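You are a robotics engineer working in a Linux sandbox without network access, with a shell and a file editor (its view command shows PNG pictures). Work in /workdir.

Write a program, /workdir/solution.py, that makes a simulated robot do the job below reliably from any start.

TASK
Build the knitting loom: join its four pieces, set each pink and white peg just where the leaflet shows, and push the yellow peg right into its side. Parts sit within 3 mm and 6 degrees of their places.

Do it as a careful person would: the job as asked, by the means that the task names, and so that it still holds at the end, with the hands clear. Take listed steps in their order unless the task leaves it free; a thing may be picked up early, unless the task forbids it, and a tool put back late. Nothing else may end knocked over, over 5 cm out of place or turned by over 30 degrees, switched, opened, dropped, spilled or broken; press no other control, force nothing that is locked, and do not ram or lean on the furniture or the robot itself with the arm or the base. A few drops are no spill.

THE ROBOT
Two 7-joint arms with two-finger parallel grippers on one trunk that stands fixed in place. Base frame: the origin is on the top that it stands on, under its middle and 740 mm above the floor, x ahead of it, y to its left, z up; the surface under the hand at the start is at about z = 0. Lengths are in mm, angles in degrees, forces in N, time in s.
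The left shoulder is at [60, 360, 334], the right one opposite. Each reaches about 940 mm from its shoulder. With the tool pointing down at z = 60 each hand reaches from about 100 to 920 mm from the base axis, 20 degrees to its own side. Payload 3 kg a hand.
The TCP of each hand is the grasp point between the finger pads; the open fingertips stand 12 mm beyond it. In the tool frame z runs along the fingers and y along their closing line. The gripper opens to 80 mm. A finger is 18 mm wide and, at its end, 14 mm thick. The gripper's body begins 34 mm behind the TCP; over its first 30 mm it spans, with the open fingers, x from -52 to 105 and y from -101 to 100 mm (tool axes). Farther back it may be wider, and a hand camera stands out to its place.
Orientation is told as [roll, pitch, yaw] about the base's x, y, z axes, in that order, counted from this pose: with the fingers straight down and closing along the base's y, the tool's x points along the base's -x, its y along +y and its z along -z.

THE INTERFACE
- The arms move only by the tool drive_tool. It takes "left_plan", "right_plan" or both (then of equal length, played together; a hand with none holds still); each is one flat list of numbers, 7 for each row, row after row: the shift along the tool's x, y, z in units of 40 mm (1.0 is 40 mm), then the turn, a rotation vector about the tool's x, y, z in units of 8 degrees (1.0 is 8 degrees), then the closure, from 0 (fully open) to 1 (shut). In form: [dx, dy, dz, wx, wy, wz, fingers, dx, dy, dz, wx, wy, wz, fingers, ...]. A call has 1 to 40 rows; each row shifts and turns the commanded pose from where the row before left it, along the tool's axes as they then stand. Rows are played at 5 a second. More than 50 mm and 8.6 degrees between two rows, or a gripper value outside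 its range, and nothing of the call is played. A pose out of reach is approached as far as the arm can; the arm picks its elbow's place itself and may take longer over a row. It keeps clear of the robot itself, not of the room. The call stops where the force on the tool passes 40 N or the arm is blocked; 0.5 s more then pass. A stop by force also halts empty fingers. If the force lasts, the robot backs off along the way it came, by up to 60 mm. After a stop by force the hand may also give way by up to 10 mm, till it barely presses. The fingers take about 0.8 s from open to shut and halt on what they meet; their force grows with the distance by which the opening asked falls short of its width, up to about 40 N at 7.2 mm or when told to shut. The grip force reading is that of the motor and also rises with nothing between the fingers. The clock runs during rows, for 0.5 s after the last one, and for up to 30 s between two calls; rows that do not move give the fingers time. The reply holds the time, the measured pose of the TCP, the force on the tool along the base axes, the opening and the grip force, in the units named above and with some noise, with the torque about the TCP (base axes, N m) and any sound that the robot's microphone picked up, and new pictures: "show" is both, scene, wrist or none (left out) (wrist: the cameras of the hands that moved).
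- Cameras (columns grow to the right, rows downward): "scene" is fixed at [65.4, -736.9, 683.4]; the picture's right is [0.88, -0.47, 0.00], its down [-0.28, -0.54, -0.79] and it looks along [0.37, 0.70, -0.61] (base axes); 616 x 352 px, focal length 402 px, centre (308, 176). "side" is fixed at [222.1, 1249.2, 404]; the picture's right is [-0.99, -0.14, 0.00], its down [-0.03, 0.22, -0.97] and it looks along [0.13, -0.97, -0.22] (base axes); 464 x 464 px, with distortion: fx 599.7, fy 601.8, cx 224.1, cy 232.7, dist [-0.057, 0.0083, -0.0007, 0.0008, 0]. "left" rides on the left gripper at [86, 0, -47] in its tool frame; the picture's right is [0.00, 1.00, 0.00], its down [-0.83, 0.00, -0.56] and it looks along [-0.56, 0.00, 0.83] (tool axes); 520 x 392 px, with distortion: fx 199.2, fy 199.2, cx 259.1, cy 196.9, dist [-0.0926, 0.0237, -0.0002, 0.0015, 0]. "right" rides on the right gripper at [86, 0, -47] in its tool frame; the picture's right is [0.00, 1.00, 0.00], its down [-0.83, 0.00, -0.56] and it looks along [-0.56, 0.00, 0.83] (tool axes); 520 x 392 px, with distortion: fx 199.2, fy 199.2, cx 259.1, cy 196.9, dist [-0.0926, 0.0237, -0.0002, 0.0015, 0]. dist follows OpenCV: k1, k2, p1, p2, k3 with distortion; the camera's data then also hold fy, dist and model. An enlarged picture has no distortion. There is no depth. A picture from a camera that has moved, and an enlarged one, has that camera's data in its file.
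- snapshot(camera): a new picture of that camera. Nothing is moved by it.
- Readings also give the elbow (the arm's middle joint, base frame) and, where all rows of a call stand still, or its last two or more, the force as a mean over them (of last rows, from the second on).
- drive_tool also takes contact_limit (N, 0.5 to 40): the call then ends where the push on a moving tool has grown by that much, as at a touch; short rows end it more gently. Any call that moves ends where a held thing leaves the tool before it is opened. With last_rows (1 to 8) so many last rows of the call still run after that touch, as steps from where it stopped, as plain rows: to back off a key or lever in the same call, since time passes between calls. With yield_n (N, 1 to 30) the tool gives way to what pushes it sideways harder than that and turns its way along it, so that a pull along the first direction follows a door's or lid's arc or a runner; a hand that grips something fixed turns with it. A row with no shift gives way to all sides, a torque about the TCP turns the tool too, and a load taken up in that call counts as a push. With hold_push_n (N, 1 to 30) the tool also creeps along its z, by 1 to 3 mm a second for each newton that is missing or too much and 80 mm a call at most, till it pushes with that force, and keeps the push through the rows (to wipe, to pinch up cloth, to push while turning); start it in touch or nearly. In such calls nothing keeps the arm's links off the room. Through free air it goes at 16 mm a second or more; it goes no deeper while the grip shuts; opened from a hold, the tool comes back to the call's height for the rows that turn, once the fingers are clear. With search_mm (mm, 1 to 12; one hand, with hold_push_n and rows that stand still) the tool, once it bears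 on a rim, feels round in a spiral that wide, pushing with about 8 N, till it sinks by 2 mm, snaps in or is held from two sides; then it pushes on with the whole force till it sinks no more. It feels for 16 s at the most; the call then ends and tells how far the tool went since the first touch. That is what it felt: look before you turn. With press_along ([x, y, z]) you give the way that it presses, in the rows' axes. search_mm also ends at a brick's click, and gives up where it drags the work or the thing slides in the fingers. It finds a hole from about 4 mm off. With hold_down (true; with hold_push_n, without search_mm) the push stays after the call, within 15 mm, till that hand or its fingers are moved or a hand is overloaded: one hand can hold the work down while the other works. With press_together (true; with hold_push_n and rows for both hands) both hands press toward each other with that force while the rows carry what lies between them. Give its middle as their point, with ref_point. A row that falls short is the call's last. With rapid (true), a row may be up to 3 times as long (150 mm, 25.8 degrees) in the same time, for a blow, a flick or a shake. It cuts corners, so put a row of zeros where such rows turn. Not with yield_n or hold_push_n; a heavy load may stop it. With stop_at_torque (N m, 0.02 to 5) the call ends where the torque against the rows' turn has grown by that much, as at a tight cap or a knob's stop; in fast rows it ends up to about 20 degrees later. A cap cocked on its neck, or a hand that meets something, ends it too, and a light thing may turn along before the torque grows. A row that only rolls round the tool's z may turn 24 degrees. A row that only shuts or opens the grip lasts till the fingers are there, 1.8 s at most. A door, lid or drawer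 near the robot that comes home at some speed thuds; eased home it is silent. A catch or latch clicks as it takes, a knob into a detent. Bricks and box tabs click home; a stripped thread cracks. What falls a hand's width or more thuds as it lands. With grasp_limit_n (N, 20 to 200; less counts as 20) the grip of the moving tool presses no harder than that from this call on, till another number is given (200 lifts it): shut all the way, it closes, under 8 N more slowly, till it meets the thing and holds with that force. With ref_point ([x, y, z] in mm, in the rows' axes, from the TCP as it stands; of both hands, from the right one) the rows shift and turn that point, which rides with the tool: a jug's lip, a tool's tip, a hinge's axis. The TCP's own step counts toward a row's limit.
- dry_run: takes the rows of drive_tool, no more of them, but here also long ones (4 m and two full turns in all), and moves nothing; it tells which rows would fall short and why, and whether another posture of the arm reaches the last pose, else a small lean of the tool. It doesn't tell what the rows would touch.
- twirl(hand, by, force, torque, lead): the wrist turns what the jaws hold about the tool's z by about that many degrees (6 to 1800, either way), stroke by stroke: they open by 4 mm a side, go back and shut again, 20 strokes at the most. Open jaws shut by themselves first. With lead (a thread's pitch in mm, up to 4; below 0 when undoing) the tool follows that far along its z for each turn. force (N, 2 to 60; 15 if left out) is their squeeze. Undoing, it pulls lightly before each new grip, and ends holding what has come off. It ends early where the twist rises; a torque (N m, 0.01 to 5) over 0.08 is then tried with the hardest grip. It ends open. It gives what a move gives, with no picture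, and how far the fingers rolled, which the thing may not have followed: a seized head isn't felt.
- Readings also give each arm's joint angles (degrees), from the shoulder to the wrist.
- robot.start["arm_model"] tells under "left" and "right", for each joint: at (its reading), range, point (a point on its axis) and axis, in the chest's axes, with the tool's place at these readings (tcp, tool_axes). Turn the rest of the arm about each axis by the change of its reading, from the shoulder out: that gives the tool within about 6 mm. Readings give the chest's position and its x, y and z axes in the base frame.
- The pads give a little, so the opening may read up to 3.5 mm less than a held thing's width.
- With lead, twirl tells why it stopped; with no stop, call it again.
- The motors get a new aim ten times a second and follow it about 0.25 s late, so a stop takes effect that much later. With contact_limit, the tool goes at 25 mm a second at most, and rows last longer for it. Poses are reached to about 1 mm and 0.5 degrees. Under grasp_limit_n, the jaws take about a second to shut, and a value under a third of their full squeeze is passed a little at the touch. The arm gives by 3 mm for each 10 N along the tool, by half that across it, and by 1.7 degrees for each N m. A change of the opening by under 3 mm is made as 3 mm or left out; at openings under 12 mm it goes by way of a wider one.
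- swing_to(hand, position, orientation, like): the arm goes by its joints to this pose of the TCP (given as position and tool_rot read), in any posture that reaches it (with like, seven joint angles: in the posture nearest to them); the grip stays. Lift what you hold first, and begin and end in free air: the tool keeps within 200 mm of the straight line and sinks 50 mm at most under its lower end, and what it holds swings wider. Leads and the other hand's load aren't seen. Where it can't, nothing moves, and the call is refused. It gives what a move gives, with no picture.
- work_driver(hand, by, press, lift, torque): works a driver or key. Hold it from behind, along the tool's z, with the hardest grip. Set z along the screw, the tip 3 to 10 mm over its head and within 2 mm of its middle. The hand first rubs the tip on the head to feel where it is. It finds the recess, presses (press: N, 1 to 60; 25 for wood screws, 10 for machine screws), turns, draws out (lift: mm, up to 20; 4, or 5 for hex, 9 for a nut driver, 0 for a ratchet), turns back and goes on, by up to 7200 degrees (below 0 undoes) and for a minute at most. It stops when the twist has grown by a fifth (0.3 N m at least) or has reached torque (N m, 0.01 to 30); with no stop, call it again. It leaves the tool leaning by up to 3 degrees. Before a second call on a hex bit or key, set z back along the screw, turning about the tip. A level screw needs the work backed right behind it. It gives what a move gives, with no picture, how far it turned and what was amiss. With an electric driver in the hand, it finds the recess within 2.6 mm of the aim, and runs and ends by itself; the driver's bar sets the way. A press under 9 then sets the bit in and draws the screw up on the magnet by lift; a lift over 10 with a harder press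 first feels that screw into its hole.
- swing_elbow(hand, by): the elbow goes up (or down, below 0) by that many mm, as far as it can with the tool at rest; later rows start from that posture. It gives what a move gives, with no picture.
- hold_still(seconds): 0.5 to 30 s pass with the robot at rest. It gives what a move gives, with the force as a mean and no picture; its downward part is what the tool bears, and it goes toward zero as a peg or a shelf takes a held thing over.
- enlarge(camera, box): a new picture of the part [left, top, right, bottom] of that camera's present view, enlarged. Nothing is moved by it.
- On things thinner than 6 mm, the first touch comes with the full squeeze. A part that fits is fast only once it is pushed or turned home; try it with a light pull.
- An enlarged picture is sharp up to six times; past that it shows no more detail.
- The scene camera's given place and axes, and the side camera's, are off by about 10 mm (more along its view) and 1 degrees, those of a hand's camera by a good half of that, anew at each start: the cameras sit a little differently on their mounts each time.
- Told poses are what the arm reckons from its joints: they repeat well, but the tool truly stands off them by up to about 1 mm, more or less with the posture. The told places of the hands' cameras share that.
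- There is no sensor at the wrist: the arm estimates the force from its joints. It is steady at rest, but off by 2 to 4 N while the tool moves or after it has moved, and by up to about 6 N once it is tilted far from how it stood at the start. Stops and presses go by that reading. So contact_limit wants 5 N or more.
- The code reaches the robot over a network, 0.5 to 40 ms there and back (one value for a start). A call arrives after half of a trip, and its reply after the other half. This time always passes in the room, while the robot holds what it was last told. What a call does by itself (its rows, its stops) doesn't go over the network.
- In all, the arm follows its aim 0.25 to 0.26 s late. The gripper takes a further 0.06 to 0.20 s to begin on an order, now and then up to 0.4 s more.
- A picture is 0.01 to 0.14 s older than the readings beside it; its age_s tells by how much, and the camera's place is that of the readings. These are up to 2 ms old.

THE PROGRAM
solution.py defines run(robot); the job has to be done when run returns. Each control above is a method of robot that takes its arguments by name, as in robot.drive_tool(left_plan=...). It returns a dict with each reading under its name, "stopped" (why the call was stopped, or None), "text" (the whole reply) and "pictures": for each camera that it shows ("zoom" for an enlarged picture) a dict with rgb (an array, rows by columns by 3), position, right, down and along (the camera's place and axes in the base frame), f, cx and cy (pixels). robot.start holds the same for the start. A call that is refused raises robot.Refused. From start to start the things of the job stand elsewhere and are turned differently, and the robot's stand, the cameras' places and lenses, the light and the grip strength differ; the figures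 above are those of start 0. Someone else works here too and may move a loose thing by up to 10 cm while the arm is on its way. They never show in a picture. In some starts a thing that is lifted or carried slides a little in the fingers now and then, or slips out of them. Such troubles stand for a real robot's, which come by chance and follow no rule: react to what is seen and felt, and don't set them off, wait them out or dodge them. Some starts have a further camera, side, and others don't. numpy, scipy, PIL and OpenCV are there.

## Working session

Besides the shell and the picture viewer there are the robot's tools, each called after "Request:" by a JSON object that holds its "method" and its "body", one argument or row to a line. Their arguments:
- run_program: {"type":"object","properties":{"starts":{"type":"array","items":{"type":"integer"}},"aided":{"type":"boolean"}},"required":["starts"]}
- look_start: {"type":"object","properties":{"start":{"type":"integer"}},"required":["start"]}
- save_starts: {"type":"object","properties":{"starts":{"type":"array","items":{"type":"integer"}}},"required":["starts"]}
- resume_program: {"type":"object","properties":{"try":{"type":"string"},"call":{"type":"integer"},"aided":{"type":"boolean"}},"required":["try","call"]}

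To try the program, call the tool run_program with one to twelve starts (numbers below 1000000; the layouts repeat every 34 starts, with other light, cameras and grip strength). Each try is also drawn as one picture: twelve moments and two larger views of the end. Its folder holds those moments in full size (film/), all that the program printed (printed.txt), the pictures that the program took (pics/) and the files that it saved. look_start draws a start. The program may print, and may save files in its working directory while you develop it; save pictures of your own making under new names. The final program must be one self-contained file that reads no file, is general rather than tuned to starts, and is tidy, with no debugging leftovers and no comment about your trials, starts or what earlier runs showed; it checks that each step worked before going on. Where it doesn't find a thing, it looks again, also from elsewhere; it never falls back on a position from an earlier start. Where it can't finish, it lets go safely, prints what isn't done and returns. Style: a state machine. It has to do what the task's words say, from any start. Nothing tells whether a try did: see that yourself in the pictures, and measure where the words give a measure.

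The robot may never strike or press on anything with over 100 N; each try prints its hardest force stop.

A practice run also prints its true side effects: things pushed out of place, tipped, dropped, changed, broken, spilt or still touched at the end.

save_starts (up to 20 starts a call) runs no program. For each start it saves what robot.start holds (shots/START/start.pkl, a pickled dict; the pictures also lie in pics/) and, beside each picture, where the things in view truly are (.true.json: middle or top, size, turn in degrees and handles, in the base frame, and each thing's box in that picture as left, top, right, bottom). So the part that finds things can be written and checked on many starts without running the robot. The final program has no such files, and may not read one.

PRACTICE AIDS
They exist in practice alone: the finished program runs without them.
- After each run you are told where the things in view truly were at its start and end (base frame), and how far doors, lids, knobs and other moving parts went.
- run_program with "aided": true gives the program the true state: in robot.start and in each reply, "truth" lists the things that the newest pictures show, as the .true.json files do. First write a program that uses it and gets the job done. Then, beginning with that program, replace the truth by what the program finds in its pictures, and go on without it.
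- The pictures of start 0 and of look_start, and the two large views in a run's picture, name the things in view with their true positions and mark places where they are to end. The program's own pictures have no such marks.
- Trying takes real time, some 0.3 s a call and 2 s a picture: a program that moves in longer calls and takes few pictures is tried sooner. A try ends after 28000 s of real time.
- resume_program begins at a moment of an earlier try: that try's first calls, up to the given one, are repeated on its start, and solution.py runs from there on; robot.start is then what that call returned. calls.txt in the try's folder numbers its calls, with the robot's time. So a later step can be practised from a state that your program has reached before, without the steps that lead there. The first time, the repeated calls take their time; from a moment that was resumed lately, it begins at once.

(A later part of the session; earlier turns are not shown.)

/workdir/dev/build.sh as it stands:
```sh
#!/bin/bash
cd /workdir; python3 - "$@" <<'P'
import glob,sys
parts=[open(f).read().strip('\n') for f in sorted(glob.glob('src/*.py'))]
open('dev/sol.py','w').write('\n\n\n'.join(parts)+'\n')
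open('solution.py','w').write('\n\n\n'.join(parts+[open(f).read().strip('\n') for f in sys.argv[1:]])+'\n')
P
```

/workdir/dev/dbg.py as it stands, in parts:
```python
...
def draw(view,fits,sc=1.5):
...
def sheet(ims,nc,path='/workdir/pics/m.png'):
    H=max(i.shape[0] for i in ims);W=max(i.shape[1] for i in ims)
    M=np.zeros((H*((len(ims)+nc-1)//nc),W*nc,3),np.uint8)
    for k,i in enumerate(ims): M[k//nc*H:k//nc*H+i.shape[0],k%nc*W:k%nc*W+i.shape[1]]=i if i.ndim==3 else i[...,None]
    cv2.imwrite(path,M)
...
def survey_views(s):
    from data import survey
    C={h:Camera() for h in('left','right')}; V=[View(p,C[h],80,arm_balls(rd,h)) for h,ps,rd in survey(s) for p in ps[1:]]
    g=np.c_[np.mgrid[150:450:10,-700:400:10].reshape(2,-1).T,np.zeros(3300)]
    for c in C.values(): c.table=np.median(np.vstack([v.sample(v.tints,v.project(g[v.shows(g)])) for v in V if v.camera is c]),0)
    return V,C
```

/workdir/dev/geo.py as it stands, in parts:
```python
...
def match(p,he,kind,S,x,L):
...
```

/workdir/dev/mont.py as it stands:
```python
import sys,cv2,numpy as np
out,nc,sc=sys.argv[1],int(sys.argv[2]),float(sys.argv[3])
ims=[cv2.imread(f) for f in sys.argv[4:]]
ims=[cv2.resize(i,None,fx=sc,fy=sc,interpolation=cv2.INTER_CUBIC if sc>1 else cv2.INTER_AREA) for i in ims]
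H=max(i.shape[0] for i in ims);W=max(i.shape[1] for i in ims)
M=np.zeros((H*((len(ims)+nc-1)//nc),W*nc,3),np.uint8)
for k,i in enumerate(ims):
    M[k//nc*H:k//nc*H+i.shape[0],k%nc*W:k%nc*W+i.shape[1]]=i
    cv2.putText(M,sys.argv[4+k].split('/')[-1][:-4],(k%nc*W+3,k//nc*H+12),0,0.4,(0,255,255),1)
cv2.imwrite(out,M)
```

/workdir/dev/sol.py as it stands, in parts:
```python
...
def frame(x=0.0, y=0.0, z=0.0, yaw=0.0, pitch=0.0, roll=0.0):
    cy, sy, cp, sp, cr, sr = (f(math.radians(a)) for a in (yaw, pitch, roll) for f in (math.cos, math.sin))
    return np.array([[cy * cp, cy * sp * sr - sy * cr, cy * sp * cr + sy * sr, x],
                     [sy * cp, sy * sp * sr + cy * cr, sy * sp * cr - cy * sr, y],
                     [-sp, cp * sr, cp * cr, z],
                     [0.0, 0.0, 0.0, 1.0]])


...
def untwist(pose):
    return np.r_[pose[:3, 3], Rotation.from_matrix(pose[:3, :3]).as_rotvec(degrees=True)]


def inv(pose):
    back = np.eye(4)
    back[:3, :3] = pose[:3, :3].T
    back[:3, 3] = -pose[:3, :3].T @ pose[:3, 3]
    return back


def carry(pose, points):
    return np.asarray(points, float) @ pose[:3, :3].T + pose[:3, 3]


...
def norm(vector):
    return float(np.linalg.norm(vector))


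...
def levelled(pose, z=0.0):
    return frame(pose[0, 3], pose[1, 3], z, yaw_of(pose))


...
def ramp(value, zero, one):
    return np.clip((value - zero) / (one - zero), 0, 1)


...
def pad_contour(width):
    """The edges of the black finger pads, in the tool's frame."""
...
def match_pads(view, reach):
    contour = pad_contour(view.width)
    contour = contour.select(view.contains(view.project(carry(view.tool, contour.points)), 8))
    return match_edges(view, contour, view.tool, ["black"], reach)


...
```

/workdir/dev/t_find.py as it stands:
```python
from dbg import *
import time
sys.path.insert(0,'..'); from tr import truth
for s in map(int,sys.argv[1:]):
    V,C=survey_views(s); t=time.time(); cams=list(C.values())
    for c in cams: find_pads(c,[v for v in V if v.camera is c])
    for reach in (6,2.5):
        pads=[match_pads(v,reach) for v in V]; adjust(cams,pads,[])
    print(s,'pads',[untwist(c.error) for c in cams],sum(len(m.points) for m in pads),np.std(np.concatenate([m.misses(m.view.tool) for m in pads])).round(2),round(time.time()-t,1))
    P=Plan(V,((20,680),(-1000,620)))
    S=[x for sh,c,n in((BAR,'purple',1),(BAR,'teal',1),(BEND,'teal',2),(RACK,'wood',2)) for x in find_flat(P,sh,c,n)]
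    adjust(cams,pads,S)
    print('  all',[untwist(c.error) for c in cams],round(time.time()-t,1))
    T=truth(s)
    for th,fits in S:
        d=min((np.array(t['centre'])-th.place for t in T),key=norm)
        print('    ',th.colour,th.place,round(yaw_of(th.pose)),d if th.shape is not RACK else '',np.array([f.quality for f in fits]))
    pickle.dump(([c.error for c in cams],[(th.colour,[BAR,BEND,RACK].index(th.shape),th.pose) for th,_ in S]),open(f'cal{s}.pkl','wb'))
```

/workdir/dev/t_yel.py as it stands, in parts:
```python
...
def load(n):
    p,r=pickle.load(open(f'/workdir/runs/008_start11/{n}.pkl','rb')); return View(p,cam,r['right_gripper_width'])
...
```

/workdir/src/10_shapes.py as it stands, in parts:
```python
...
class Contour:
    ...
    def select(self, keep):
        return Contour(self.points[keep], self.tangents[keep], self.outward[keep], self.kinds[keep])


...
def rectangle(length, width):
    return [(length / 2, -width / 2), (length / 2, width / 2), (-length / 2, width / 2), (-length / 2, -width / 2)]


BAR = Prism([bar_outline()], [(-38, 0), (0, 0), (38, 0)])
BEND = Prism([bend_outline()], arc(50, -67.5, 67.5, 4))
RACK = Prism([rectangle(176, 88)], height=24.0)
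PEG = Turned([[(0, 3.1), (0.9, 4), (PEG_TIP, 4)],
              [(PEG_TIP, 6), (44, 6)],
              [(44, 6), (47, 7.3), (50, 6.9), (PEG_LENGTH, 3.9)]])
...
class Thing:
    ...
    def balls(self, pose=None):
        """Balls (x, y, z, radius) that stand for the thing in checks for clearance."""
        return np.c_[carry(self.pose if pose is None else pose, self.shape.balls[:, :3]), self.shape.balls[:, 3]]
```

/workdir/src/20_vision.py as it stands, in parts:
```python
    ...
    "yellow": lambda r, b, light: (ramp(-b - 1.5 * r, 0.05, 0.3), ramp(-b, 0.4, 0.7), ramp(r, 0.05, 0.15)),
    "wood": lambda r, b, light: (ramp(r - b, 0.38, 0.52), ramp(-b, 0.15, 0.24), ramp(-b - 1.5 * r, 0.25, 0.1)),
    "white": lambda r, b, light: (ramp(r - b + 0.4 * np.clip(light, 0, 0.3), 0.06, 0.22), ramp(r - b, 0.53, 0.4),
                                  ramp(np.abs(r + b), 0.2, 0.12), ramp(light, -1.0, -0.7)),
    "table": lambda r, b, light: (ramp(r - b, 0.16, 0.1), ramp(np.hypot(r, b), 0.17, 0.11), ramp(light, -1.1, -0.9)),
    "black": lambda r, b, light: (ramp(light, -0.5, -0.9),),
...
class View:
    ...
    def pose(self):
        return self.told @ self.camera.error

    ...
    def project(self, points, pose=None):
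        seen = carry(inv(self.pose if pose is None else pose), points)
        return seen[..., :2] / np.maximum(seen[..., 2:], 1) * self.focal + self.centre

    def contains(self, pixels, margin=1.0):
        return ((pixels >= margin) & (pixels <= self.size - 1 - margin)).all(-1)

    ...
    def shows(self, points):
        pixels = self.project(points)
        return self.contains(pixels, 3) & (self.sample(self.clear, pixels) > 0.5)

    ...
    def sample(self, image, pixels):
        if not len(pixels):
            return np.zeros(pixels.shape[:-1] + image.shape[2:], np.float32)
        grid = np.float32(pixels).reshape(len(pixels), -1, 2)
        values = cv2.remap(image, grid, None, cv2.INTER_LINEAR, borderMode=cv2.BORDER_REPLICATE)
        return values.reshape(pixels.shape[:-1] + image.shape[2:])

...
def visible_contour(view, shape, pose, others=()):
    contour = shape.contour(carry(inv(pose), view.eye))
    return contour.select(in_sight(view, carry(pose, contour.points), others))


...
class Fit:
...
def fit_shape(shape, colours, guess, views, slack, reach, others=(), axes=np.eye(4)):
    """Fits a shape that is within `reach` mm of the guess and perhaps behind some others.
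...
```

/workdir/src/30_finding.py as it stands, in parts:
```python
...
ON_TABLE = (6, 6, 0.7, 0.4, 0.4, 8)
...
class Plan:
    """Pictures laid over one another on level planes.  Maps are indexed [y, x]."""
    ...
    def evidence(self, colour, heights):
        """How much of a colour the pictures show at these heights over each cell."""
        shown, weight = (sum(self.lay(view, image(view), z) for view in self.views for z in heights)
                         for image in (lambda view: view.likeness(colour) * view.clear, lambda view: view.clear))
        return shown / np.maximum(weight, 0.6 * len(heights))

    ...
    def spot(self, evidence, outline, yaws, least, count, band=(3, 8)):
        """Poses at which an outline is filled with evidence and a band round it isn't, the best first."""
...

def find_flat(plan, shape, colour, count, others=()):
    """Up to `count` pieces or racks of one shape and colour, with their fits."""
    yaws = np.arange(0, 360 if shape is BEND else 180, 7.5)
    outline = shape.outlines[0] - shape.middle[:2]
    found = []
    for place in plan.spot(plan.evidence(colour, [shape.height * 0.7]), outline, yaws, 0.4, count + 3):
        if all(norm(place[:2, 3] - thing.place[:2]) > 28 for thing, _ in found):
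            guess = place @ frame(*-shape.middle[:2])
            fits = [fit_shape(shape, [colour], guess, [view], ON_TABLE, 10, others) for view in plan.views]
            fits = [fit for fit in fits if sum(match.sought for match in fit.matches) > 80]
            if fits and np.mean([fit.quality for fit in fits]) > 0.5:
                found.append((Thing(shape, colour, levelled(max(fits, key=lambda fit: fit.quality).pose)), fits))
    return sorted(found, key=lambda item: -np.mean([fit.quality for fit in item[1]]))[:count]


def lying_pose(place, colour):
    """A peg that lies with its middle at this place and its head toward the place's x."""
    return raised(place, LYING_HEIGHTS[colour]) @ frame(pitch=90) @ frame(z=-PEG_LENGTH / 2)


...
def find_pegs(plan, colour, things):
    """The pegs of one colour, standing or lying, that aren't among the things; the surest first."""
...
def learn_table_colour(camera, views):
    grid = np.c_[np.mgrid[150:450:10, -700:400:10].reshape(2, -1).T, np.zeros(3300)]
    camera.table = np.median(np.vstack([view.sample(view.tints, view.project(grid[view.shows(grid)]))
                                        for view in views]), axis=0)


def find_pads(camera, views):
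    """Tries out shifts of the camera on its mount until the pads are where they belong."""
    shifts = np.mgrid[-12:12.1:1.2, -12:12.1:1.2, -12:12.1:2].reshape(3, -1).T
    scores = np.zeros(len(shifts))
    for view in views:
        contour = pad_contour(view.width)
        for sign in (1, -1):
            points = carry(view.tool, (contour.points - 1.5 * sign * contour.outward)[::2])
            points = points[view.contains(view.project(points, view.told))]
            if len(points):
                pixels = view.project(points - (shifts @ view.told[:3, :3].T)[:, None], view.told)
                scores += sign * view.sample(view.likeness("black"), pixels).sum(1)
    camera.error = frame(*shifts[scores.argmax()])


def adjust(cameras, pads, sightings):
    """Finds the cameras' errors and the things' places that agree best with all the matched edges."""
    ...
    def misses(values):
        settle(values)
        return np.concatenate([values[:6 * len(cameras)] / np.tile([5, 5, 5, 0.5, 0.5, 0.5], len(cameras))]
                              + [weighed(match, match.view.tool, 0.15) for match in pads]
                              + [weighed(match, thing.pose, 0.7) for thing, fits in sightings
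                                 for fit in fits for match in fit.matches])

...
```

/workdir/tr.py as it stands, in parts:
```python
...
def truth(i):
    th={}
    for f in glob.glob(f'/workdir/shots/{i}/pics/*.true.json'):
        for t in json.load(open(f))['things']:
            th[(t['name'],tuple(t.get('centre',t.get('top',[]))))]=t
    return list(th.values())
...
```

View /workdir/pics/m.png

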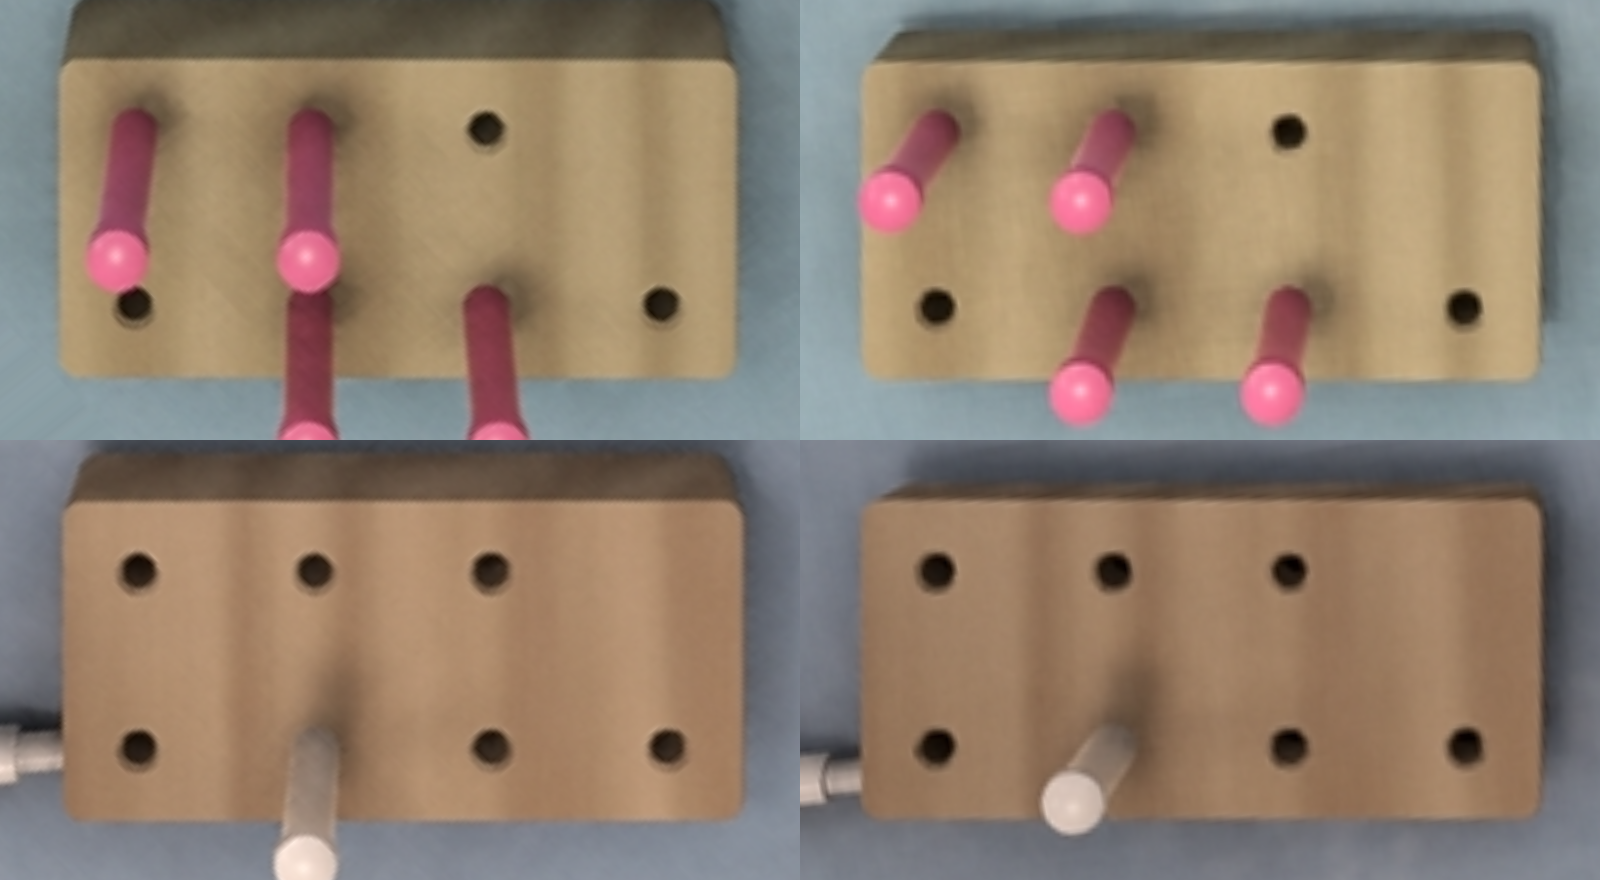

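```bash
cd /workdir && python3 - <<'E'
s=open('src/10_shapes.py').read()
s=s.replace("rectangle(176, 88)","rectangle(169.6, 79.5)")
open('src/10_shapes.py','w').write(s)
s=open('src/30_finding.py').read()
s=s.replace("""            guess = place @ frame(*-shape.middle[:2])
            fits = [fit_shape(shape, [colour], guess, [view], ON_TABLE, 10, others) for view in plan.views]
""","""            guess = fit_shape(shape, [colour], place @ frame(*-shape.middle[:2]), plan.views, ON_TABLE, 14, others).pose
            fits = [fit_shape(shape, [colour], guess, [view], ON_TABLE, 8, others) for view in plan.views]
""").replace("levelled(max(fits, key=lambda fit: fit.quality).pose)","levelled(guess)")
s=s.replace("np.mgrid[-12:12.1:1.2, -12:12.1:1.2, -12:12.1:2]","np.mgrid[-14:14.1:1.4, -14:14.1:1.4, -20:20.1:2]")
open('src/30_finding.py','w').write(s)
E
sh dev/build.sh; cd dev; python3 - <<'E'
s=open('t_find.py').read()
a=s.index("    for th,fits in S:"); 
s=s[:a]+'''    print('    flat',[(round(min(norm(np.array(t['centre'])-th.place) for t in T),1) if th.shape is not RACK else 'R',round(np.mean([f.quality for f in fits]),2)) for th,fits in S])
    things=[th for th,_ in S]
    for c in('pink','white','yellow'):
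        pg=find_pegs(P,c,things); things+=pg
        print('    ',c,len(pg),' '.join(f"{'L' if not p.upright else 'R' if p.pose[2,3]>5 else 'S'}{p.score:.2f}/{min(norm(np.array(t['centre'])-p.place) for t in T):.0f}" for p in pg))
    print('    missed',[t['centre'] for t in T if min(norm(np.array(t['centre'])-p.place) for p in things)>4],round(time.time()-t,1))
    pickle.dump(([c.error for c in cams],[(th.colour,[BAR,BEND,RACK,PEG].index(th.shape),th.pose) for th in things]),open(f'cal{s}.pkl','wb'))
'''
s=s.replace("    print(s,'pads'","    0 and print(s,'pads'").replace("print('  all'","print(s")
open('t_find.py','w').write(s)
E
(OMP_NUM_THREADS=1 python3 t_find.py 0 1 2 4 8 10 > o1.txt 2>&1 &  OMP_NUM_THREADS=1 python3 t_find.py 12 14 17 22 23 25 > o2.txt 2>&1; wait); cat o1.txt o2.txt | sed 's/np.float64//g'
```

```text
0 [array([ -6.98,   1.42, -10.15,   0.07,   0.32,  -0.33]), array([ -2.66,  -0.44, -10.89,  -0.31,   0.43,   0.01])] 7.6
    flat [(0.5, (0.93)), (0.8, (0.94)), (0.7, (0.92)), (0.3, (0.9)), ('R', (0.7))]
     pink 7 S1.30/1 R1.30/1 R1.28/1 R1.26/1 S1.26/1 L1.25/1 L1.25/1
     white 12 S1.18/1 S1.15/1 S1.11/1 L1.10/73 L0.99/191 L0.99/238 S0.75/9 S0.74/303 L0.74/281 S0.72/8 S0.71/174 S0.70/44
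     yellow 1 L1.28/98
    missed [[408.0, -355.0, 36.0], [465.0, -330.0, 36.0]] 12.8
1 [array([-4.51,  1.28,  2.32,  0.42,  0.22, -0.8 ]), array([  3.61,  -2.19, -13.14,   0.31,   0.46,   0.21])] 7.4
    flat [(0.6, (0.78)), (0.6, (0.97)), (0.4, (0.95)), (0.2, (0.84)), ('R', (0.73)), ('R', (0.69))]
     pink 7 S1.29/1 R1.28/1 S1.28/1 R1.26/1 R1.26/1 R1.25/1 R1.22/1
     white 15 R1.27/1 R1.25/1 L1.24/1 S1.24/114 R1.23/44 R1.22/1 S1.12/2 L0.95/132 L0.94/155 S0.80/218 S0.76/207 S0.76/196 S0.74/219 L0.63/322 L0.63/335
     yellow 1 L1.23/123
    missed [] 12.3
2 [array([ 2.21,  1.4 ,  4.72, -0.19, -0.28,  0.07]), array([-0.93,  7.3 ,  7.89,  0.08,  0.4 , -0.76])] 6.1
    flat [(1.4, (0.94)), (0.9, (0.92)), (1.4, (0.97)), (1.7, (0.92)), ('R', (0.83)), ('R', (0.73))]
     pink 7 S1.29/1 R1.28/1 R1.28/2 R1.28/1 R1.28/1 R1.28/1 R1.26/1
     white 17 R1.27/1 R1.27/1 R1.27/1 R1.25/1 R1.25/44 R1.22/1 S1.16/135 L0.98/180 L0.91/314 L0.89/320 L0.89/267 L0.88/309 L0.87/201 L0.84/262 S0.84/256 S0.83/163 L0.82/80
     yellow 1 L1.25/218
    missed [] 11.7
4 [array([-0.53,  1.05,  7.01, -0.24, -0.04,  0.27]), array([  0.53,  -4.  , -14.15,  -0.93,  -0.33,  -0.45])] 6.9
    flat [(0.2, (0.89)), (1.0, (0.92)), (0.8, (0.95)), (0.7, (0.91)), ('R', (0.7)), ('R', (0.59))]
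     pink 7 R1.28/2 S1.26/2 R1.25/1 R1.24/1 R1.23/2 R1.22/2 R1.20/1
     white 12 R1.27/1 R1.27/1 R1.26/1 R1.20/43 S1.19/144 S1.05/1 S0.96/495 L0.94/668 L0.80/88 L0.78/663 L0.76/507 R0.67/2
     yellow 1 L1.27/95
    missed [] 11.2
8 [array([ 1.71,  7.22, -1.66,  0.16,  0.3 ,  0.13]), array([-2.82,  1.22,  1.31,  0.08, -0.2 ,  0.26])] 6.7
    flat [(0.8, (0.95)), (1.4, (0.97)), (1.4, (0.95)), (1.0, (0.94)), ('R', (0.68))]
     pink 7 S1.30/1 R1.29/1 R1.29/1 R1.28/1 R1.27/1 S1.27/2 R1.26/1
     white 17 S1.22/60 S1.19/2 S1.18/1 L0.98/156 L0.90/170 L0.86/185 L0.84/339 L0.84/150 L0.83/324 L0.81/633 S0.81/146 S0.73/9 S0.73/210 S0.73/8 S0.71/490 S0.71/315 S0.67/9
     yellow 1 L1.19/152
    missed [[258.0, -729.0, 36.0], [298.0, -777.0, 36.0], [346.0, -737.0, 36.0]] 11.8
10 [array([ 1.75,  4.89,  8.  , -0.51, -0.01, -0.26]), array([ 2.93, -0.13,  2.11,  0.12,  0.75, -0.4 ])] 5.9
    flat [(0.9, (0.92)), (0.5, (0.91)), (1.4, (0.95)), (0.8, (0.94)), ('R', (0.8)), ('R', (0.78))]
     pink 7 R1.29/1 S1.28/1 R1.28/2 R1.28/1 R1.28/1 S1.27/1 S1.16/2
     white 16 S1.23/1 R1.21/2 S1.19/2 S1.13/59 S1.13/2 R1.11/62 S1.08/2 L1.01/498 S0.97/479 L0.91/655 L0.91/148 L0.84/80 L0.84/611 L0.82/152 L0.78/134 S0.77/657
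     yellow 1 L1.27/74
    missed [] 11.0
12 [array([ -1.85,   2.73, -14.09,   0.17,  -0.17,  -0.23]), array([-0.89, -6.86, 15.  , -0.11, -0.32, -0.27])] 6.6
    flat [(4.2, (0.59)), (1.9, (0.73)), (2.7, (0.96)), (3.0, (0.75)), ('R', (0.69)), ('R', (0.64))]
     pink 7 R1.14/2 S1.12/3 S1.10/3 S1.09/3 S1.08/2 R1.08/3 S1.07/3
     white 15 S1.14/126 R1.11/4 S1.11/4 R1.07/47 L1.07/337 R1.04/4 S1.01/3 S0.95/4 L0.91/487 L0.87/350 L0.86/484 L0.77/121 L0.76/586 L0.71/148 S0.69/93
     yellow 1 L1.21/164
    missed [[305.0, -325.0, 11.0], [271.0, -837.0, 26.0]] 11.8
14 [array([ 0.  , -4.98,  9.31, -0.82, -0.79,  0.14]), array([-1.11, -5.63,  2.39, -0.13,  0.38,  0.23])] 7.2
    flat [(1.6, (0.9)), (1.3, (0.85)), (1.1, (0.79)), (0.8, (0.74)), ('R', (0.91)), ('R', (0.67))]
     pink 7 R1.17/2 R1.13/2 R1.13/2 R1.13/2 R1.12/3 S1.12/2 S1.04/2
     white 12 R1.28/45 R1.25/1 L1.22/1 S1.22/0 L1.18/1 S1.02/43 S1.02/2 L1.01/123 L0.96/195 S0.88/468 L0.79/477 S0.77/113
     yellow 1 L1.08/100
    missed [] 12.2
17 [array([ -4.89,  -0.35, -15.06,  -0.03,   0.09,  -0.54]), array([ 6.26, -0.89, 21.  , -1.2 ,  0.61, -0.19])] 6.6
    flat [(7.4, (0.65)), (5.2, (0.59)), (4.3, (0.82)), (5.8, (0.69)), ('R', (0.66)), ('R', (0.62))]
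     pink 1 S0.64/7
     white 9 S0.81/7 R0.79/66 S0.77/98 S0.77/266 S0.74/5 L0.73/256 S0.73/269 S0.73/7 S0.68/3
     yellow 1 L0.71/128
    missed [[149.0, 201.0, 11.0], [506.0, 309.0, 11.0], [158.0, -6.0, 11.0], [282.0, -145.0, 11.0], [371.0, 403.0, 26.0], [269.0, 268.0, 36.0], [313.0, 312.0, 36.0], [313.0, 268.0, 36.0], [357.0, 312.0, 36.0], [424.0, 167.0, 26.0], [401.0, 312.0, 36.0], [276.0, -235.0, 26.0], [416.0, -222.0, 26.0], [308.0, -391.0, 26.0], [482.0, -183.0, 26.0]] 11.4
22 [array([-3.35, -3.69, -7.7 , -0.65,  0.44, -0.31]), array([ 2.86,  0.76,  2.65, -0.54,  0.21,  0.36])] 6.8
    flat [(0.5, (0.98)), (0.4, (0.81)), (0.6, (0.97)), (0.3, (0.96)), ('R', (0.79)), ('R', (0.78))]
     pink 7 R1.30/1 S1.30/1 R1.29/1 R1.29/1 R1.28/1 R1.27/1 R1.27/1
     white 12 R1.27/0 S1.25/180 S1.21/84 S1.11/0 S1.10/1 L1.06/1 L1.04/101 L1.04/238 S1.00/0 L0.87/243 S0.85/252 L0.83/239
     yellow 1 L1.27/178
    missed [] 11.3
23 [array([-4.99,  1.09, -0.21,  0.71, -0.46, -0.42]), array([-1.62,  7.02,  9.93, -0.14,  0.15,  0.11])] 6.3
    flat [(1.3, (0.97)), (1.0, (0.94)), (0.6, (0.95)), (0.3, (0.94)), ('R', (0.67)), ('R', (0.67))]
     pink 7 R1.29/1 R1.27/1 S1.24/2 R1.22/2 S1.20/2 R1.19/2 R1.19/2
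     white 13 R1.27/1 R1.21/1 R1.18/43 S1.18/87 S1.16/1 S1.13/0 S1.06/2 L0.98/118 L0.83/592 L0.81/175 L0.79/200 L0.78/687 L0.77/591
     yellow 1 L1.24/133
    missed [] 11.1
25 [array([ 8.2 ,  2.03,  6.48, -0.43, -0.1 ,  0.03]), array([  1.19,   1.22, -10.88,   0.02,   0.25,  -1.04])] 6.6
    flat [(0.2, (0.88)), (0.5, (0.89)), (0.8, (0.84)), (1.7, (0.82)), ('R', (0.8)), ('R', (0.59))]
     pink 7 R1.29/1 R1.29/1 R1.28/1 R1.28/1 S1.28/205 R1.26/1 S1.25/1
     white 12 R1.24/1 L1.21/1 S1.20/134 L1.17/1 R1.16/1 R1.13/2 S1.06/1 S0.84/421 L0.80/295 L0.79/278 L0.79/276 S0.71/283
     yellow 1 L1.25/145
    missed [] 11.7
```

```bash
cd /workdir/dev && cat > t_v.py <<'E'
from dbg import *
ims=[]
for s in (17,12):
    V,C=survey_views(s); E,S=pickle.load(open(f'cal{s}.pkl','rb'))
    for c,e in zip(C.values(),E): c.error=e
    for v in (V[6],V[7],V[26],V[27]):
        im=v.rgb[...,::-1].copy(); m=match_pads(v,2.5)
        for u in v.project(carry(v.tool,pad_contour(80).points)): cv2.circle(im,tuple(np.int32(np.round(u)).tolist()),1,(0,0,255),-1)
        for u in m.pixels: cv2.circle(im,tuple(np.int32(np.round(u)).tolist()),1,(0,255,0),-1)
        ims.append(cv2.resize(im,None,fx=.9,fy=.9))
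V,C=survey_views(25); E,S=pickle.load(open(f'cal25.pkl','rb'))
for c,e in zip(C.values(),E): c.error=e
fs=[(v,fit_shape(RACK,['wood'],S[5][2],[v],ON_TABLE,8)) for v in V]
for v,f in [x for x in fs if x[1].matches][:4]: ims.append(draw(v,[(RACK,f)],.9)); print(f.quality)
sheet(ims,4)
E
python3 t_v.py
```

```text
0.5859375
0.6732673267326733
0.24
0.735632183908046
```

View /workdir/pics/m.png

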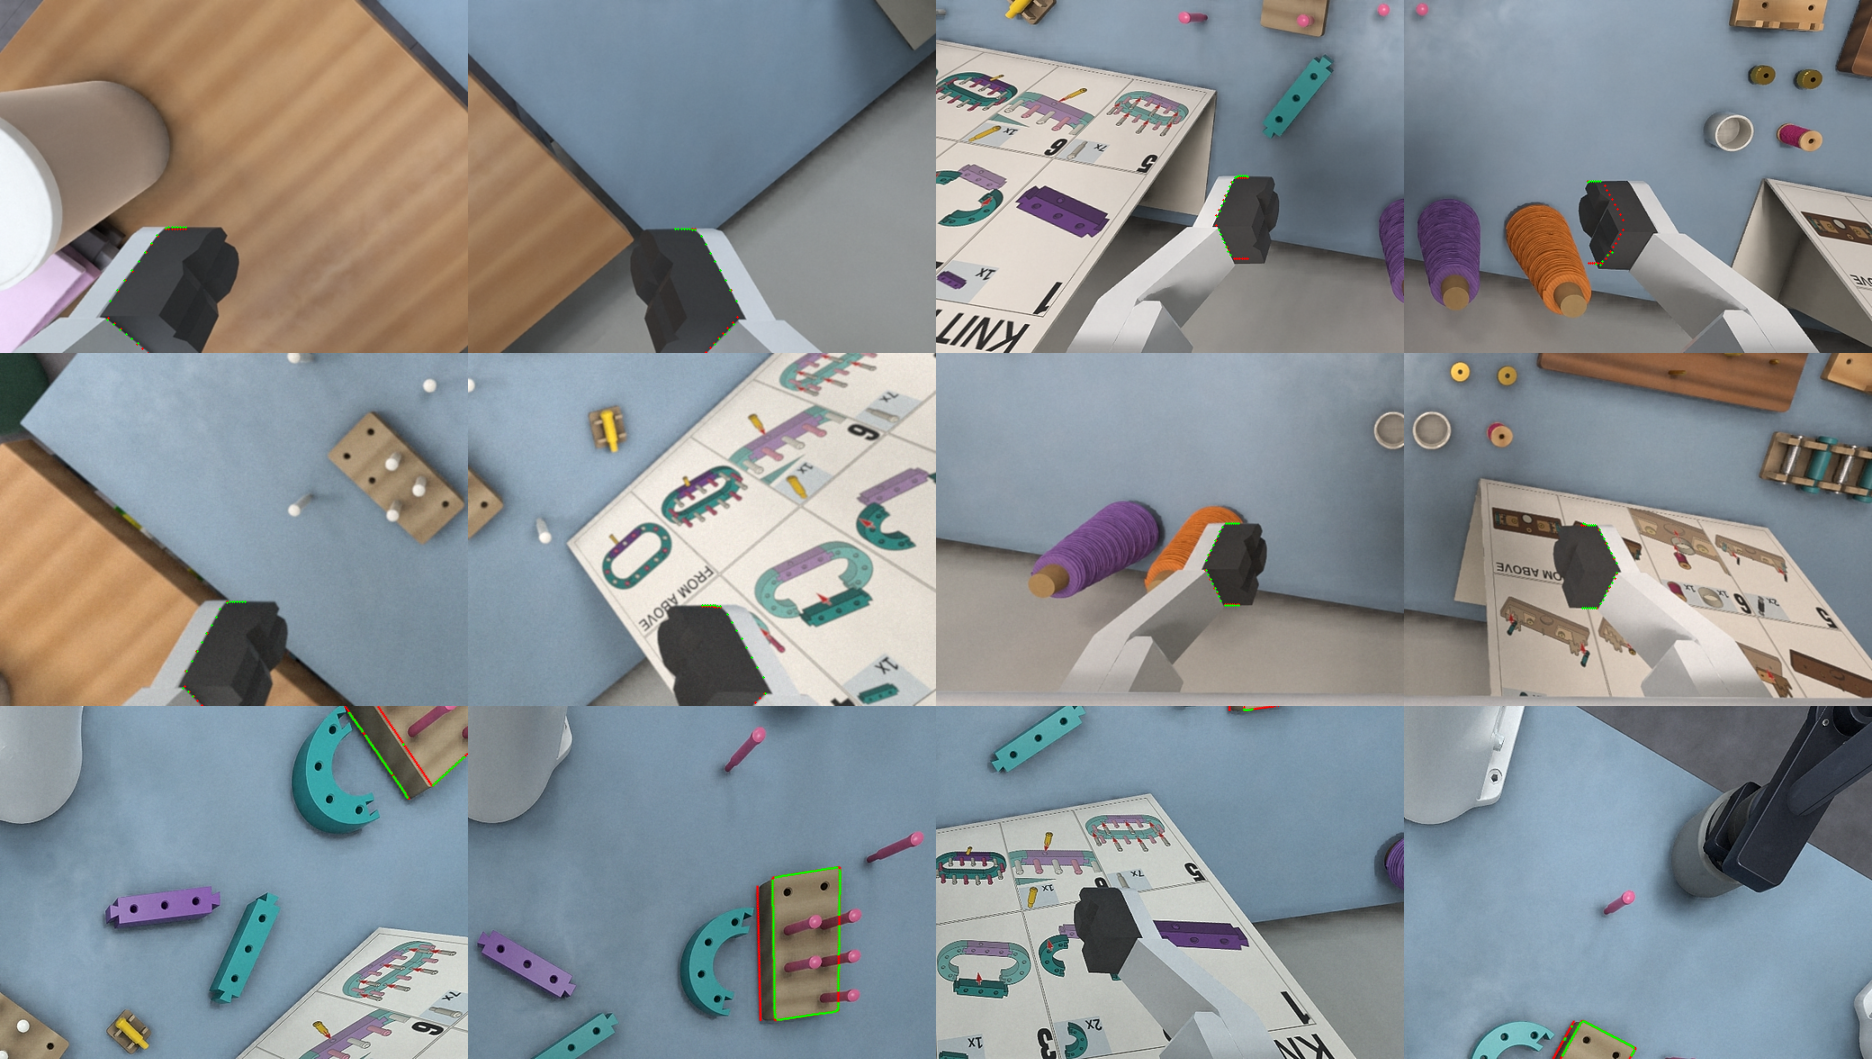

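```bash
cd /workdir/dev && cat > t_v.py <<'E'
from dbg import *
for s in (25,10,4,23):
  V,C=survey_views(s); E,S=pickle.load(open(f'cal{s}.pkl','rb'))
  for c,e in zip(C.values(),E): c.error=e
  for k in(4,5):
    pose=S[k][2]; out=[]
    for v in V:
        c=visible_contour(v,RACK,pose); c=c.select((c.kinds==1)&((carry(inv(pose),v.eye)-c.points)*c.outward).sum(1).__gt__(150))
        if len(c.points)>20: out.append(np.median(v.sample(v.tints-v.camera.table,v.project(carry(pose,c.points-[0,0,12]))),0))
    print(s,*out[:5])
E
python3 t_v.py
```

```text
25 [ 0.24 -0.27 -0.79]
25 [ 0.2  -0.27 -0.69] [ 0.21 -0.27 -0.87] [ 0.19 -0.24 -0.85] [ 0.2  -0.26 -0.67] [ 0.22 -0.26 -0.81]
10 [ 0.21 -0.26 -0.58] [ 0.2  -0.25 -0.51] [ 0.21 -0.26 -0.83] [ 0.21 -0.26 -0.92] [ 0.21 -0.26 -1.01]
10 [ 0.23 -0.29 -0.93] [ 0.24 -0.29 -0.79] [ 0.24 -0.3  -0.73]
4 [ 0.2  -0.26 -0.64] [ 0.19 -0.23 -0.69] [ 0.21 -0.26 -0.87] [ 0.23 -0.29 -1.09] [ 0.22 -0.26 -1.05]
4 [ 0.23 -0.27 -0.72] [ 0.23 -0.28 -0.82] [ 0.24 -0.29 -0.63] [ 0.24 -0.29 -0.63]
23 [ 0.25 -0.29 -0.97] [ 0.25 -0.3  -0.8 ] [ 0.25 -0.3  -0.81] [ 0.25 -0.3  -0.75]
23 [ 0.21 -0.26 -0.72] [ 0.23 -0.25 -0.77] [ 0.23 -0.25 -0.79] [ 0.23 -0.26 -0.95]
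```

```bash
cd /workdir && python3 - <<'E'
s=open('src/20_vision.py').read()
a=s.index('    "wood": lambda'); b=s.index('    "table": lambda')
s=s[:a]+'''    "wood": lambda r, b, light: (ramp(r - b - 0.2 * np.clip(light, -0.8, 0), 0.4, 0.53), ramp(-b, 0.14, 0.22),
                                 ramp(-b - 1.5 * r, 0.25, 0.1)),
    "white": lambda r, b, light: (ramp(r - b + 0.4 * np.clip(light, 0, 0.3), 0.06, 0.22),
                                  ramp(r - b - 0.2 * np.clip(light, -0.8, 0), 0.53, 0.4),
                                  ramp(np.abs(r + b), 0.2, 0.12), ramp(light, -1.0, -0.7)),
'''+s[b:]
open('src/20_vision.py','w').write(s)
s=open('src/30_finding.py').read()
s=s.replace("np.mgrid[-14:14.1:1.4, -14:14.1:1.4, -20:20.1:2]","np.mgrid[-15:15.1:1.5, -15:15.1:1.5, -35:35.1:2.5]")
a=s.index("def find_flat"); b=s.index("def lying_pose")
s=s[:a]+'''def fit_each(thing, views, reach):
    """Fits a thing in each of the views that show enough of it."""
    fits = [fit_shape(thing.shape, [thing.colour], thing.pose, [view], (6, 6, 3, 0.8, 0.8, 5), reach) for view in views]
    return [fit for fit in fits if sum(match.sought for match in fit.matches) > 80]


def find_flat(plan, shape, colour, count):
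    """Up to `count` pieces or racks of one shape and colour."""
    yaws = np.arange(0, 360 if shape is BEND else 180, 7.5)
    outline = shape.outlines[0] - shape.middle[:2]
    found = []
    for place in plan.spot(plan.evidence(colour, [shape.height * 0.7]), outline, yaws, 0.4, count + 3):
        if all(norm(place[:2, 3] - thing.place[:2]) > 28 for _, thing in found):
            fit = fit_shape(shape, [colour], place @ frame(*-shape.middle[:2]), plan.views, ON_TABLE, 14)
            thing = Thing(shape, colour, levelled(fit.pose))
            qualities = [fit.quality for fit in fit_each(thing, plan.views, 8)]
            if qualities and np.mean(qualities) > 0.55:
                found.append((np.mean(qualities), thing))
    return [thing for _, thing in sorted(found, key=lambda item: -item[0])[:count]]


'''+s[b:]
s=s.replace("np.tile([5, 5, 5, 0.5, 0.5, 0.5]","np.tile([6, 6, 15, 0.6, 0.6, 0.6]")
s+='''

def calibrate_on_fingers(views):
    cameras = list({id(view.camera): view.camera for view in views}.values())
    for camera in cameras:
        own = [view for view in views if view.camera is camera]
        find_pads(camera, own)
        learn_table_colour(camera, own)
    for reach in (8, 5, 2.5):
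        adjust(cameras, [match_pads(view, reach) for view in views], [])


def calibrate_on_things(views, things):
    cameras = list({id(view.camera): view.camera for view in views}.values())
    pads = [match_pads(view, 2.5) for view in views]
    for reach in (8, 4):
        adjust(cameras, pads, [(thing, fit_each(thing, views, reach)) for thing in things])
'''
s=s.replace("""        find_pads(camera, own)
        learn_table_colour(camera, own)
""","""        learn_table_colour(camera, own)
        find_pads(camera, own)
""").replace("""    camera.table = np.median(np.vstack([view.sample(view.tints, view.project(grid[view.shows(grid)]))
                                        for view in views]), axis=0)""","""    tints = [view.sample(view.tints, pixels[view.contains(pixels)]) for view in views for pixels in [view.project(grid)]]
    camera.table = np.median(np.vstack(tints), axis=0)""")
open('src/30_finding.py','w').write(s)
s=open('dev/dbg.py').read()
s=s.replace("""    g=np.c_[np.mgrid[150:450:10,-700:400:10].reshape(2,-1).T,np.zeros(3300)]
    for c in C.values(): c.table=np.median(np.vstack([v.sample(v.tints,v.project(g[v.shows(g)])) for v in V if v.camera is c]),0)
""","""    for c in C.values(): learn_table_colour(c,[v for v in V if v.camera is c])
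""")
open('dev/dbg.py','w').write(s)
E
sh dev/build.sh; cd dev; cat > t_find.py <<'E'
from dbg import *
import time
sys.path.insert(0,'..'); from tr import truth
ims=[]
for s in map(int,sys.argv[2:]):
    V,C=survey_views(s); t=time.time(); cams=list(C.values())
    calibrate_on_fingers(V)
    P=Plan(V,((20,680),(-1000,620)))
    things=[x for sh,c,n in((BAR,'purple',1),(BAR,'teal',1),(BEND,'teal',2),(RACK,'wood',2)) for x in find_flat(P,sh,c,n)]
    calibrate_on_things(V,things); T=truth(s)
    err=lambda p:min(norm(np.array(t['centre'])-p.place) for t in T)
    print(s,*[untwist(c.error).round(1) for c in cams],' '.join(f"{err(th)if th.shape is not RACK else 0:.1f}/{np.mean([f.quality for f in fit_each(th,V,3)]):.2f}" for th in things))
    for c in('pink','white','yellow'):
        pg=find_pegs(P,c,things); things+=pg
        print('    ',c,len(pg),' '.join(f"{'L' if not p.upright else 'R' if p.pose[2,3]>5 else 'S'}{p.score:.2f}" for p in pg),end=' | ')
        for p in pg[7:10] if c=='white' else []:
            v=max(V,key=lambda v:v.shows(p.balls()[:,:3]).sum()); u=np.int32(v.project(p.place)*2)+100
            im=cv2.copyMakeBorder(draw(v,[(PEG,Fit(p.pose,0))],2),100,100,100,100,0)[u[1]-90:u[1]+90,u[0]-90:u[0]+90].copy()
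            cv2.putText(im,f'{s} {p.score:.2f}',(3,14),0,.5,(0,255,255),1); ims.append(im)
    print('missed',[t['centre'] for t in T if min(norm(np.array(t['centre'])-p.place) for p in things)>3],round(time.time()-t,1))
    pickle.dump(([c.error for c in cams],[(th.colour,[BAR,BEND,RACK,PEG].index(th.shape),th.pose) for th in things]),open(f'cal{s}.pkl','wb'))
if ims: sheet(ims,9,f'/workdir/pics/m{sys.argv[1]}.png')
E
cat > r_find.sh <<'E'
(OMP_NUM_THREADS=1 python3 t_find.py 0 0 1 2 4 8 10 > o1.txt 2>&1 &  OMP_NUM_THREADS=1 python3 t_find.py 1 12 14 17 22 23 25 > o2.txt 2>&1; wait); cat o1.txt o2.txt
python3 mont.py ../pics/m.png 1 1 ../pics/m0.png ../pics/m1.png
E
sh r_find.sh
```

```text
0 [ -7.1   1.5 -10.1   0.1   0.3  -0.4] [ -2.7  -0.5 -10.9  -0.4   0.5   0. ] 0.5/0.93 0.5/0.95 0.2/0.97 0.5/0.92 0.0/0.87 0.0/0.78
     pink 7 S1.30 R1.30 R1.30 R1.27 L1.27 S1.26 L1.25 |      white 14 R1.28 S1.27 R1.17 R1.17 S1.16 S1.16 L1.16 L1.05 L1.01 L1.00 L0.99 S0.95 S0.88 L0.80 |      yellow 1 L1.27 | missed [] 15.0
1 [-2.5  0.8 -5.5  2.1  1.4 -0.4] [  4.   -2.3 -13.    0.2   0.3   0.4] 0.0/0.68
     pink 0  |      white 11 L1.01 S0.94 S0.88 S0.88 L0.84 R0.84 R0.83 R0.82 R0.82 S0.75 L0.71 |      yellow 1 L0.75 | missed [[140.0, 122.0, 11.0], [453.0, 148.0, 11.0], [324.0, 80.0, 11.0], [353.0, -67.0, 11.0], [340.0, 401.0, 26.0], [202.0, 296.0, 36.0], [243.0, 343.0, 36.0], [246.0, 299.0, 36.0], [287.0, 346.0, 36.0], [290.0, 302.0, 36.0], [470.0, 286.0, 26.0]] 9.8
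2 [ 2.2  1.5  4.7 -0.1 -0.3  0.1] [-1.2  7.3  7.9  0.1  0.5 -0.8] 1.1/0.94 0.7/0.93 1.8/0.97 1.1/0.92 0.0/0.84 0.0/0.80
     pink 7 S1.29 R1.28 R1.28 R1.28 R1.27 R1.26 R1.25 |      white 13 R1.23 R1.23 R1.20 S1.19 R1.16 R1.10 R1.03 L1.02 L0.95 L0.92 L0.90 L0.87 S0.83 |      yellow 1 L1.24 | missed [] 14.8
4 [-0.4  1.2  6.9 -0.1 -0.1  0.2] [  0.7  -4.  -14.1  -1.   -0.4  -0.4] 0.4/0.89 1.2/0.94 1.1/0.95 1.1/0.96 0.0/0.84 0.0/0.81
     pink 7 R1.29 S1.29 R1.28 R1.27 R1.27 R1.27 R1.26 |      white 17 R1.27 R1.26 R1.26 S1.19 L1.11 S1.06 S0.99 L0.93 L0.93 L0.91 L0.85 S0.83 L0.81 S0.80 L0.77 R0.74 S0.73 |      yellow 1 L1.27 | missed [[336.0, -877.0, 36.0]] 14.2
8 [ 1.6  7.3 -1.6  0.2  0.3  0.1] [-3.   1.2  1.3  0.1 -0.1  0.2] 0.6/0.96 1.0/0.97 0.7/0.96 1.3/0.96 0.0/0.80 0.0/0.77
     pink 7 S1.30 R1.29 R1.29 R1.28 R1.27 R1.27 S1.26 |      white 18 R1.26 S1.22 S1.19 R1.17 S1.17 L1.06 L1.02 R0.94 R0.94 L0.94 L0.90 L0.89 S0.89 L0.88 L0.83 S0.76 S0.73 S0.71 |      yellow 1 L1.18 | missed [] 14.0
10 [ 1.7  4.9  8.  -0.5  0.  -0.3] [ 3.  -0.1  2.1  0.1  0.7 -0.4] 0.8/0.93 0.5/0.91 1.2/0.95 0.8/0.93 0.0/0.90 0.0/0.82
     pink 7 S1.30 R1.29 S1.28 R1.28 R1.27 R1.27 S1.27 |      white 19 S1.22 R1.21 S1.17 S1.13 S1.13 S1.09 L0.98 L0.94 L0.94 L0.89 L0.88 S0.87 L0.85 L0.82 S0.81 L0.80 S0.80 S0.79 R0.68 |      yellow 1 L1.27 | missed [] 14.0
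12 [ -1.7   2.6 -14.    0.1  -0.2  -0.2] [-0.8 -6.5 14.8  0.1 -0.3 -0.3] 1.2/0.98 1.8/0.96 1.5/0.91 0.0/0.91 0.0/0.87
     pink 7 S1.26 R1.25 R1.25 S1.24 S1.24 S1.22 S1.20 |      white 16 R1.24 S1.20 R1.18 S1.11 S1.10 L1.09 S0.99 R0.99 L0.95 L0.92 L0.86 S0.86 L0.82 S0.82 L0.78 S0.71 |      yellow 1 L1.25 | missed [[305.0, -325.0, 11.0]] 13.6
14 [-0.5 -4.5  9.2 -0.5 -0.6 -0. ] [-1.2 -5.7  2.4 -0.1  0.4  0.2] 1.4/0.90 1.1/0.92 1.0/0.94 1.2/0.97 0.0/0.91 0.0/0.79
     pink 7 R1.28 R1.27 R1.27 R1.26 R1.26 S1.21 S1.19 |      white 11 L1.23 S1.20 R1.20 R1.17 L1.15 S1.08 S1.05 L0.95 L0.88 S0.88 L0.82 |      yellow 1 L1.17 | missed [] 15.2
17 [-7.3  2.1 -8.   0.  -0.4 -0.4] [ 6.5 -0.  20.7 -0.5  0.5 -0.2] 0.5/0.91 0.8/0.99 0.6/0.94 0.7/0.91 0.0/0.87 0.0/0.85
     pink 7 S1.30 R1.30 R1.29 S1.29 R1.26 R1.23 R1.23 |      white 13 R1.24 S1.22 S1.19 S1.17 S1.17 S1.16 S1.08 L0.97 L0.90 S0.88 L0.77 S0.77 L0.70 |      yellow 1 L1.24 | missed [] 14.4
22 [-3.4 -3.7 -7.7 -0.7  0.5 -0.3] [ 2.8  0.7  2.7 -0.6  0.2  0.3] 0.5/0.98 0.3/0.92 0.6/0.97 0.3/0.96 0.0/0.85 0.0/0.84
     pink 7 R1.30 S1.30 R1.29 R1.29 R1.28 R1.27 R1.26 |      white 17 R1.27 S1.25 S1.21 S1.12 L1.12 S1.08 L1.04 L1.04 S0.99 L0.94 L0.90 L0.90 L0.83 S0.83 S0.82 L0.82 S0.71 |      yellow 1 L1.28 | missed [] 13.1
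23 [-5.   1.1 -0.2  0.7 -0.5 -0.4] [-1.6  7.   9.9 -0.2  0.2  0.1] 1.3/0.97 1.0/0.94 0.6/0.96 0.5/0.94 0.0/0.85 0.0/0.77
     pink 7 R1.28 R1.28 S1.26 R1.24 R1.21 R1.19 S1.19 |      white 15 R1.26 S1.18 S1.15 S1.13 S1.07 R1.04 L1.00 L1.00 L0.97 L0.94 L0.90 L0.88 S0.83 S0.82 S0.71 |      yellow 1 L1.24 | missed [] 13.2
25 [ 8.1  2.1  6.5 -0.4 -0.1  0. ] [  1.    1.1 -10.8  -0.    0.3  -1.1] 0.6/0.93 0.5/0.91 0.6/0.92 0.9/0.97 0.0/0.86 0.0/0.80
     pink 7 R1.29 R1.29 R1.29 R1.28 S1.28 R1.25 S1.25 |      white 17 R1.24 S1.22 L1.21 L1.20 R1.14 S1.07 L1.04 R1.04 L1.02 L0.95 L0.95 L0.91 S0.84 S0.84 L0.83 S0.80 S0.77 |      yellow 1 L1.25 | missed [] 16.1
```

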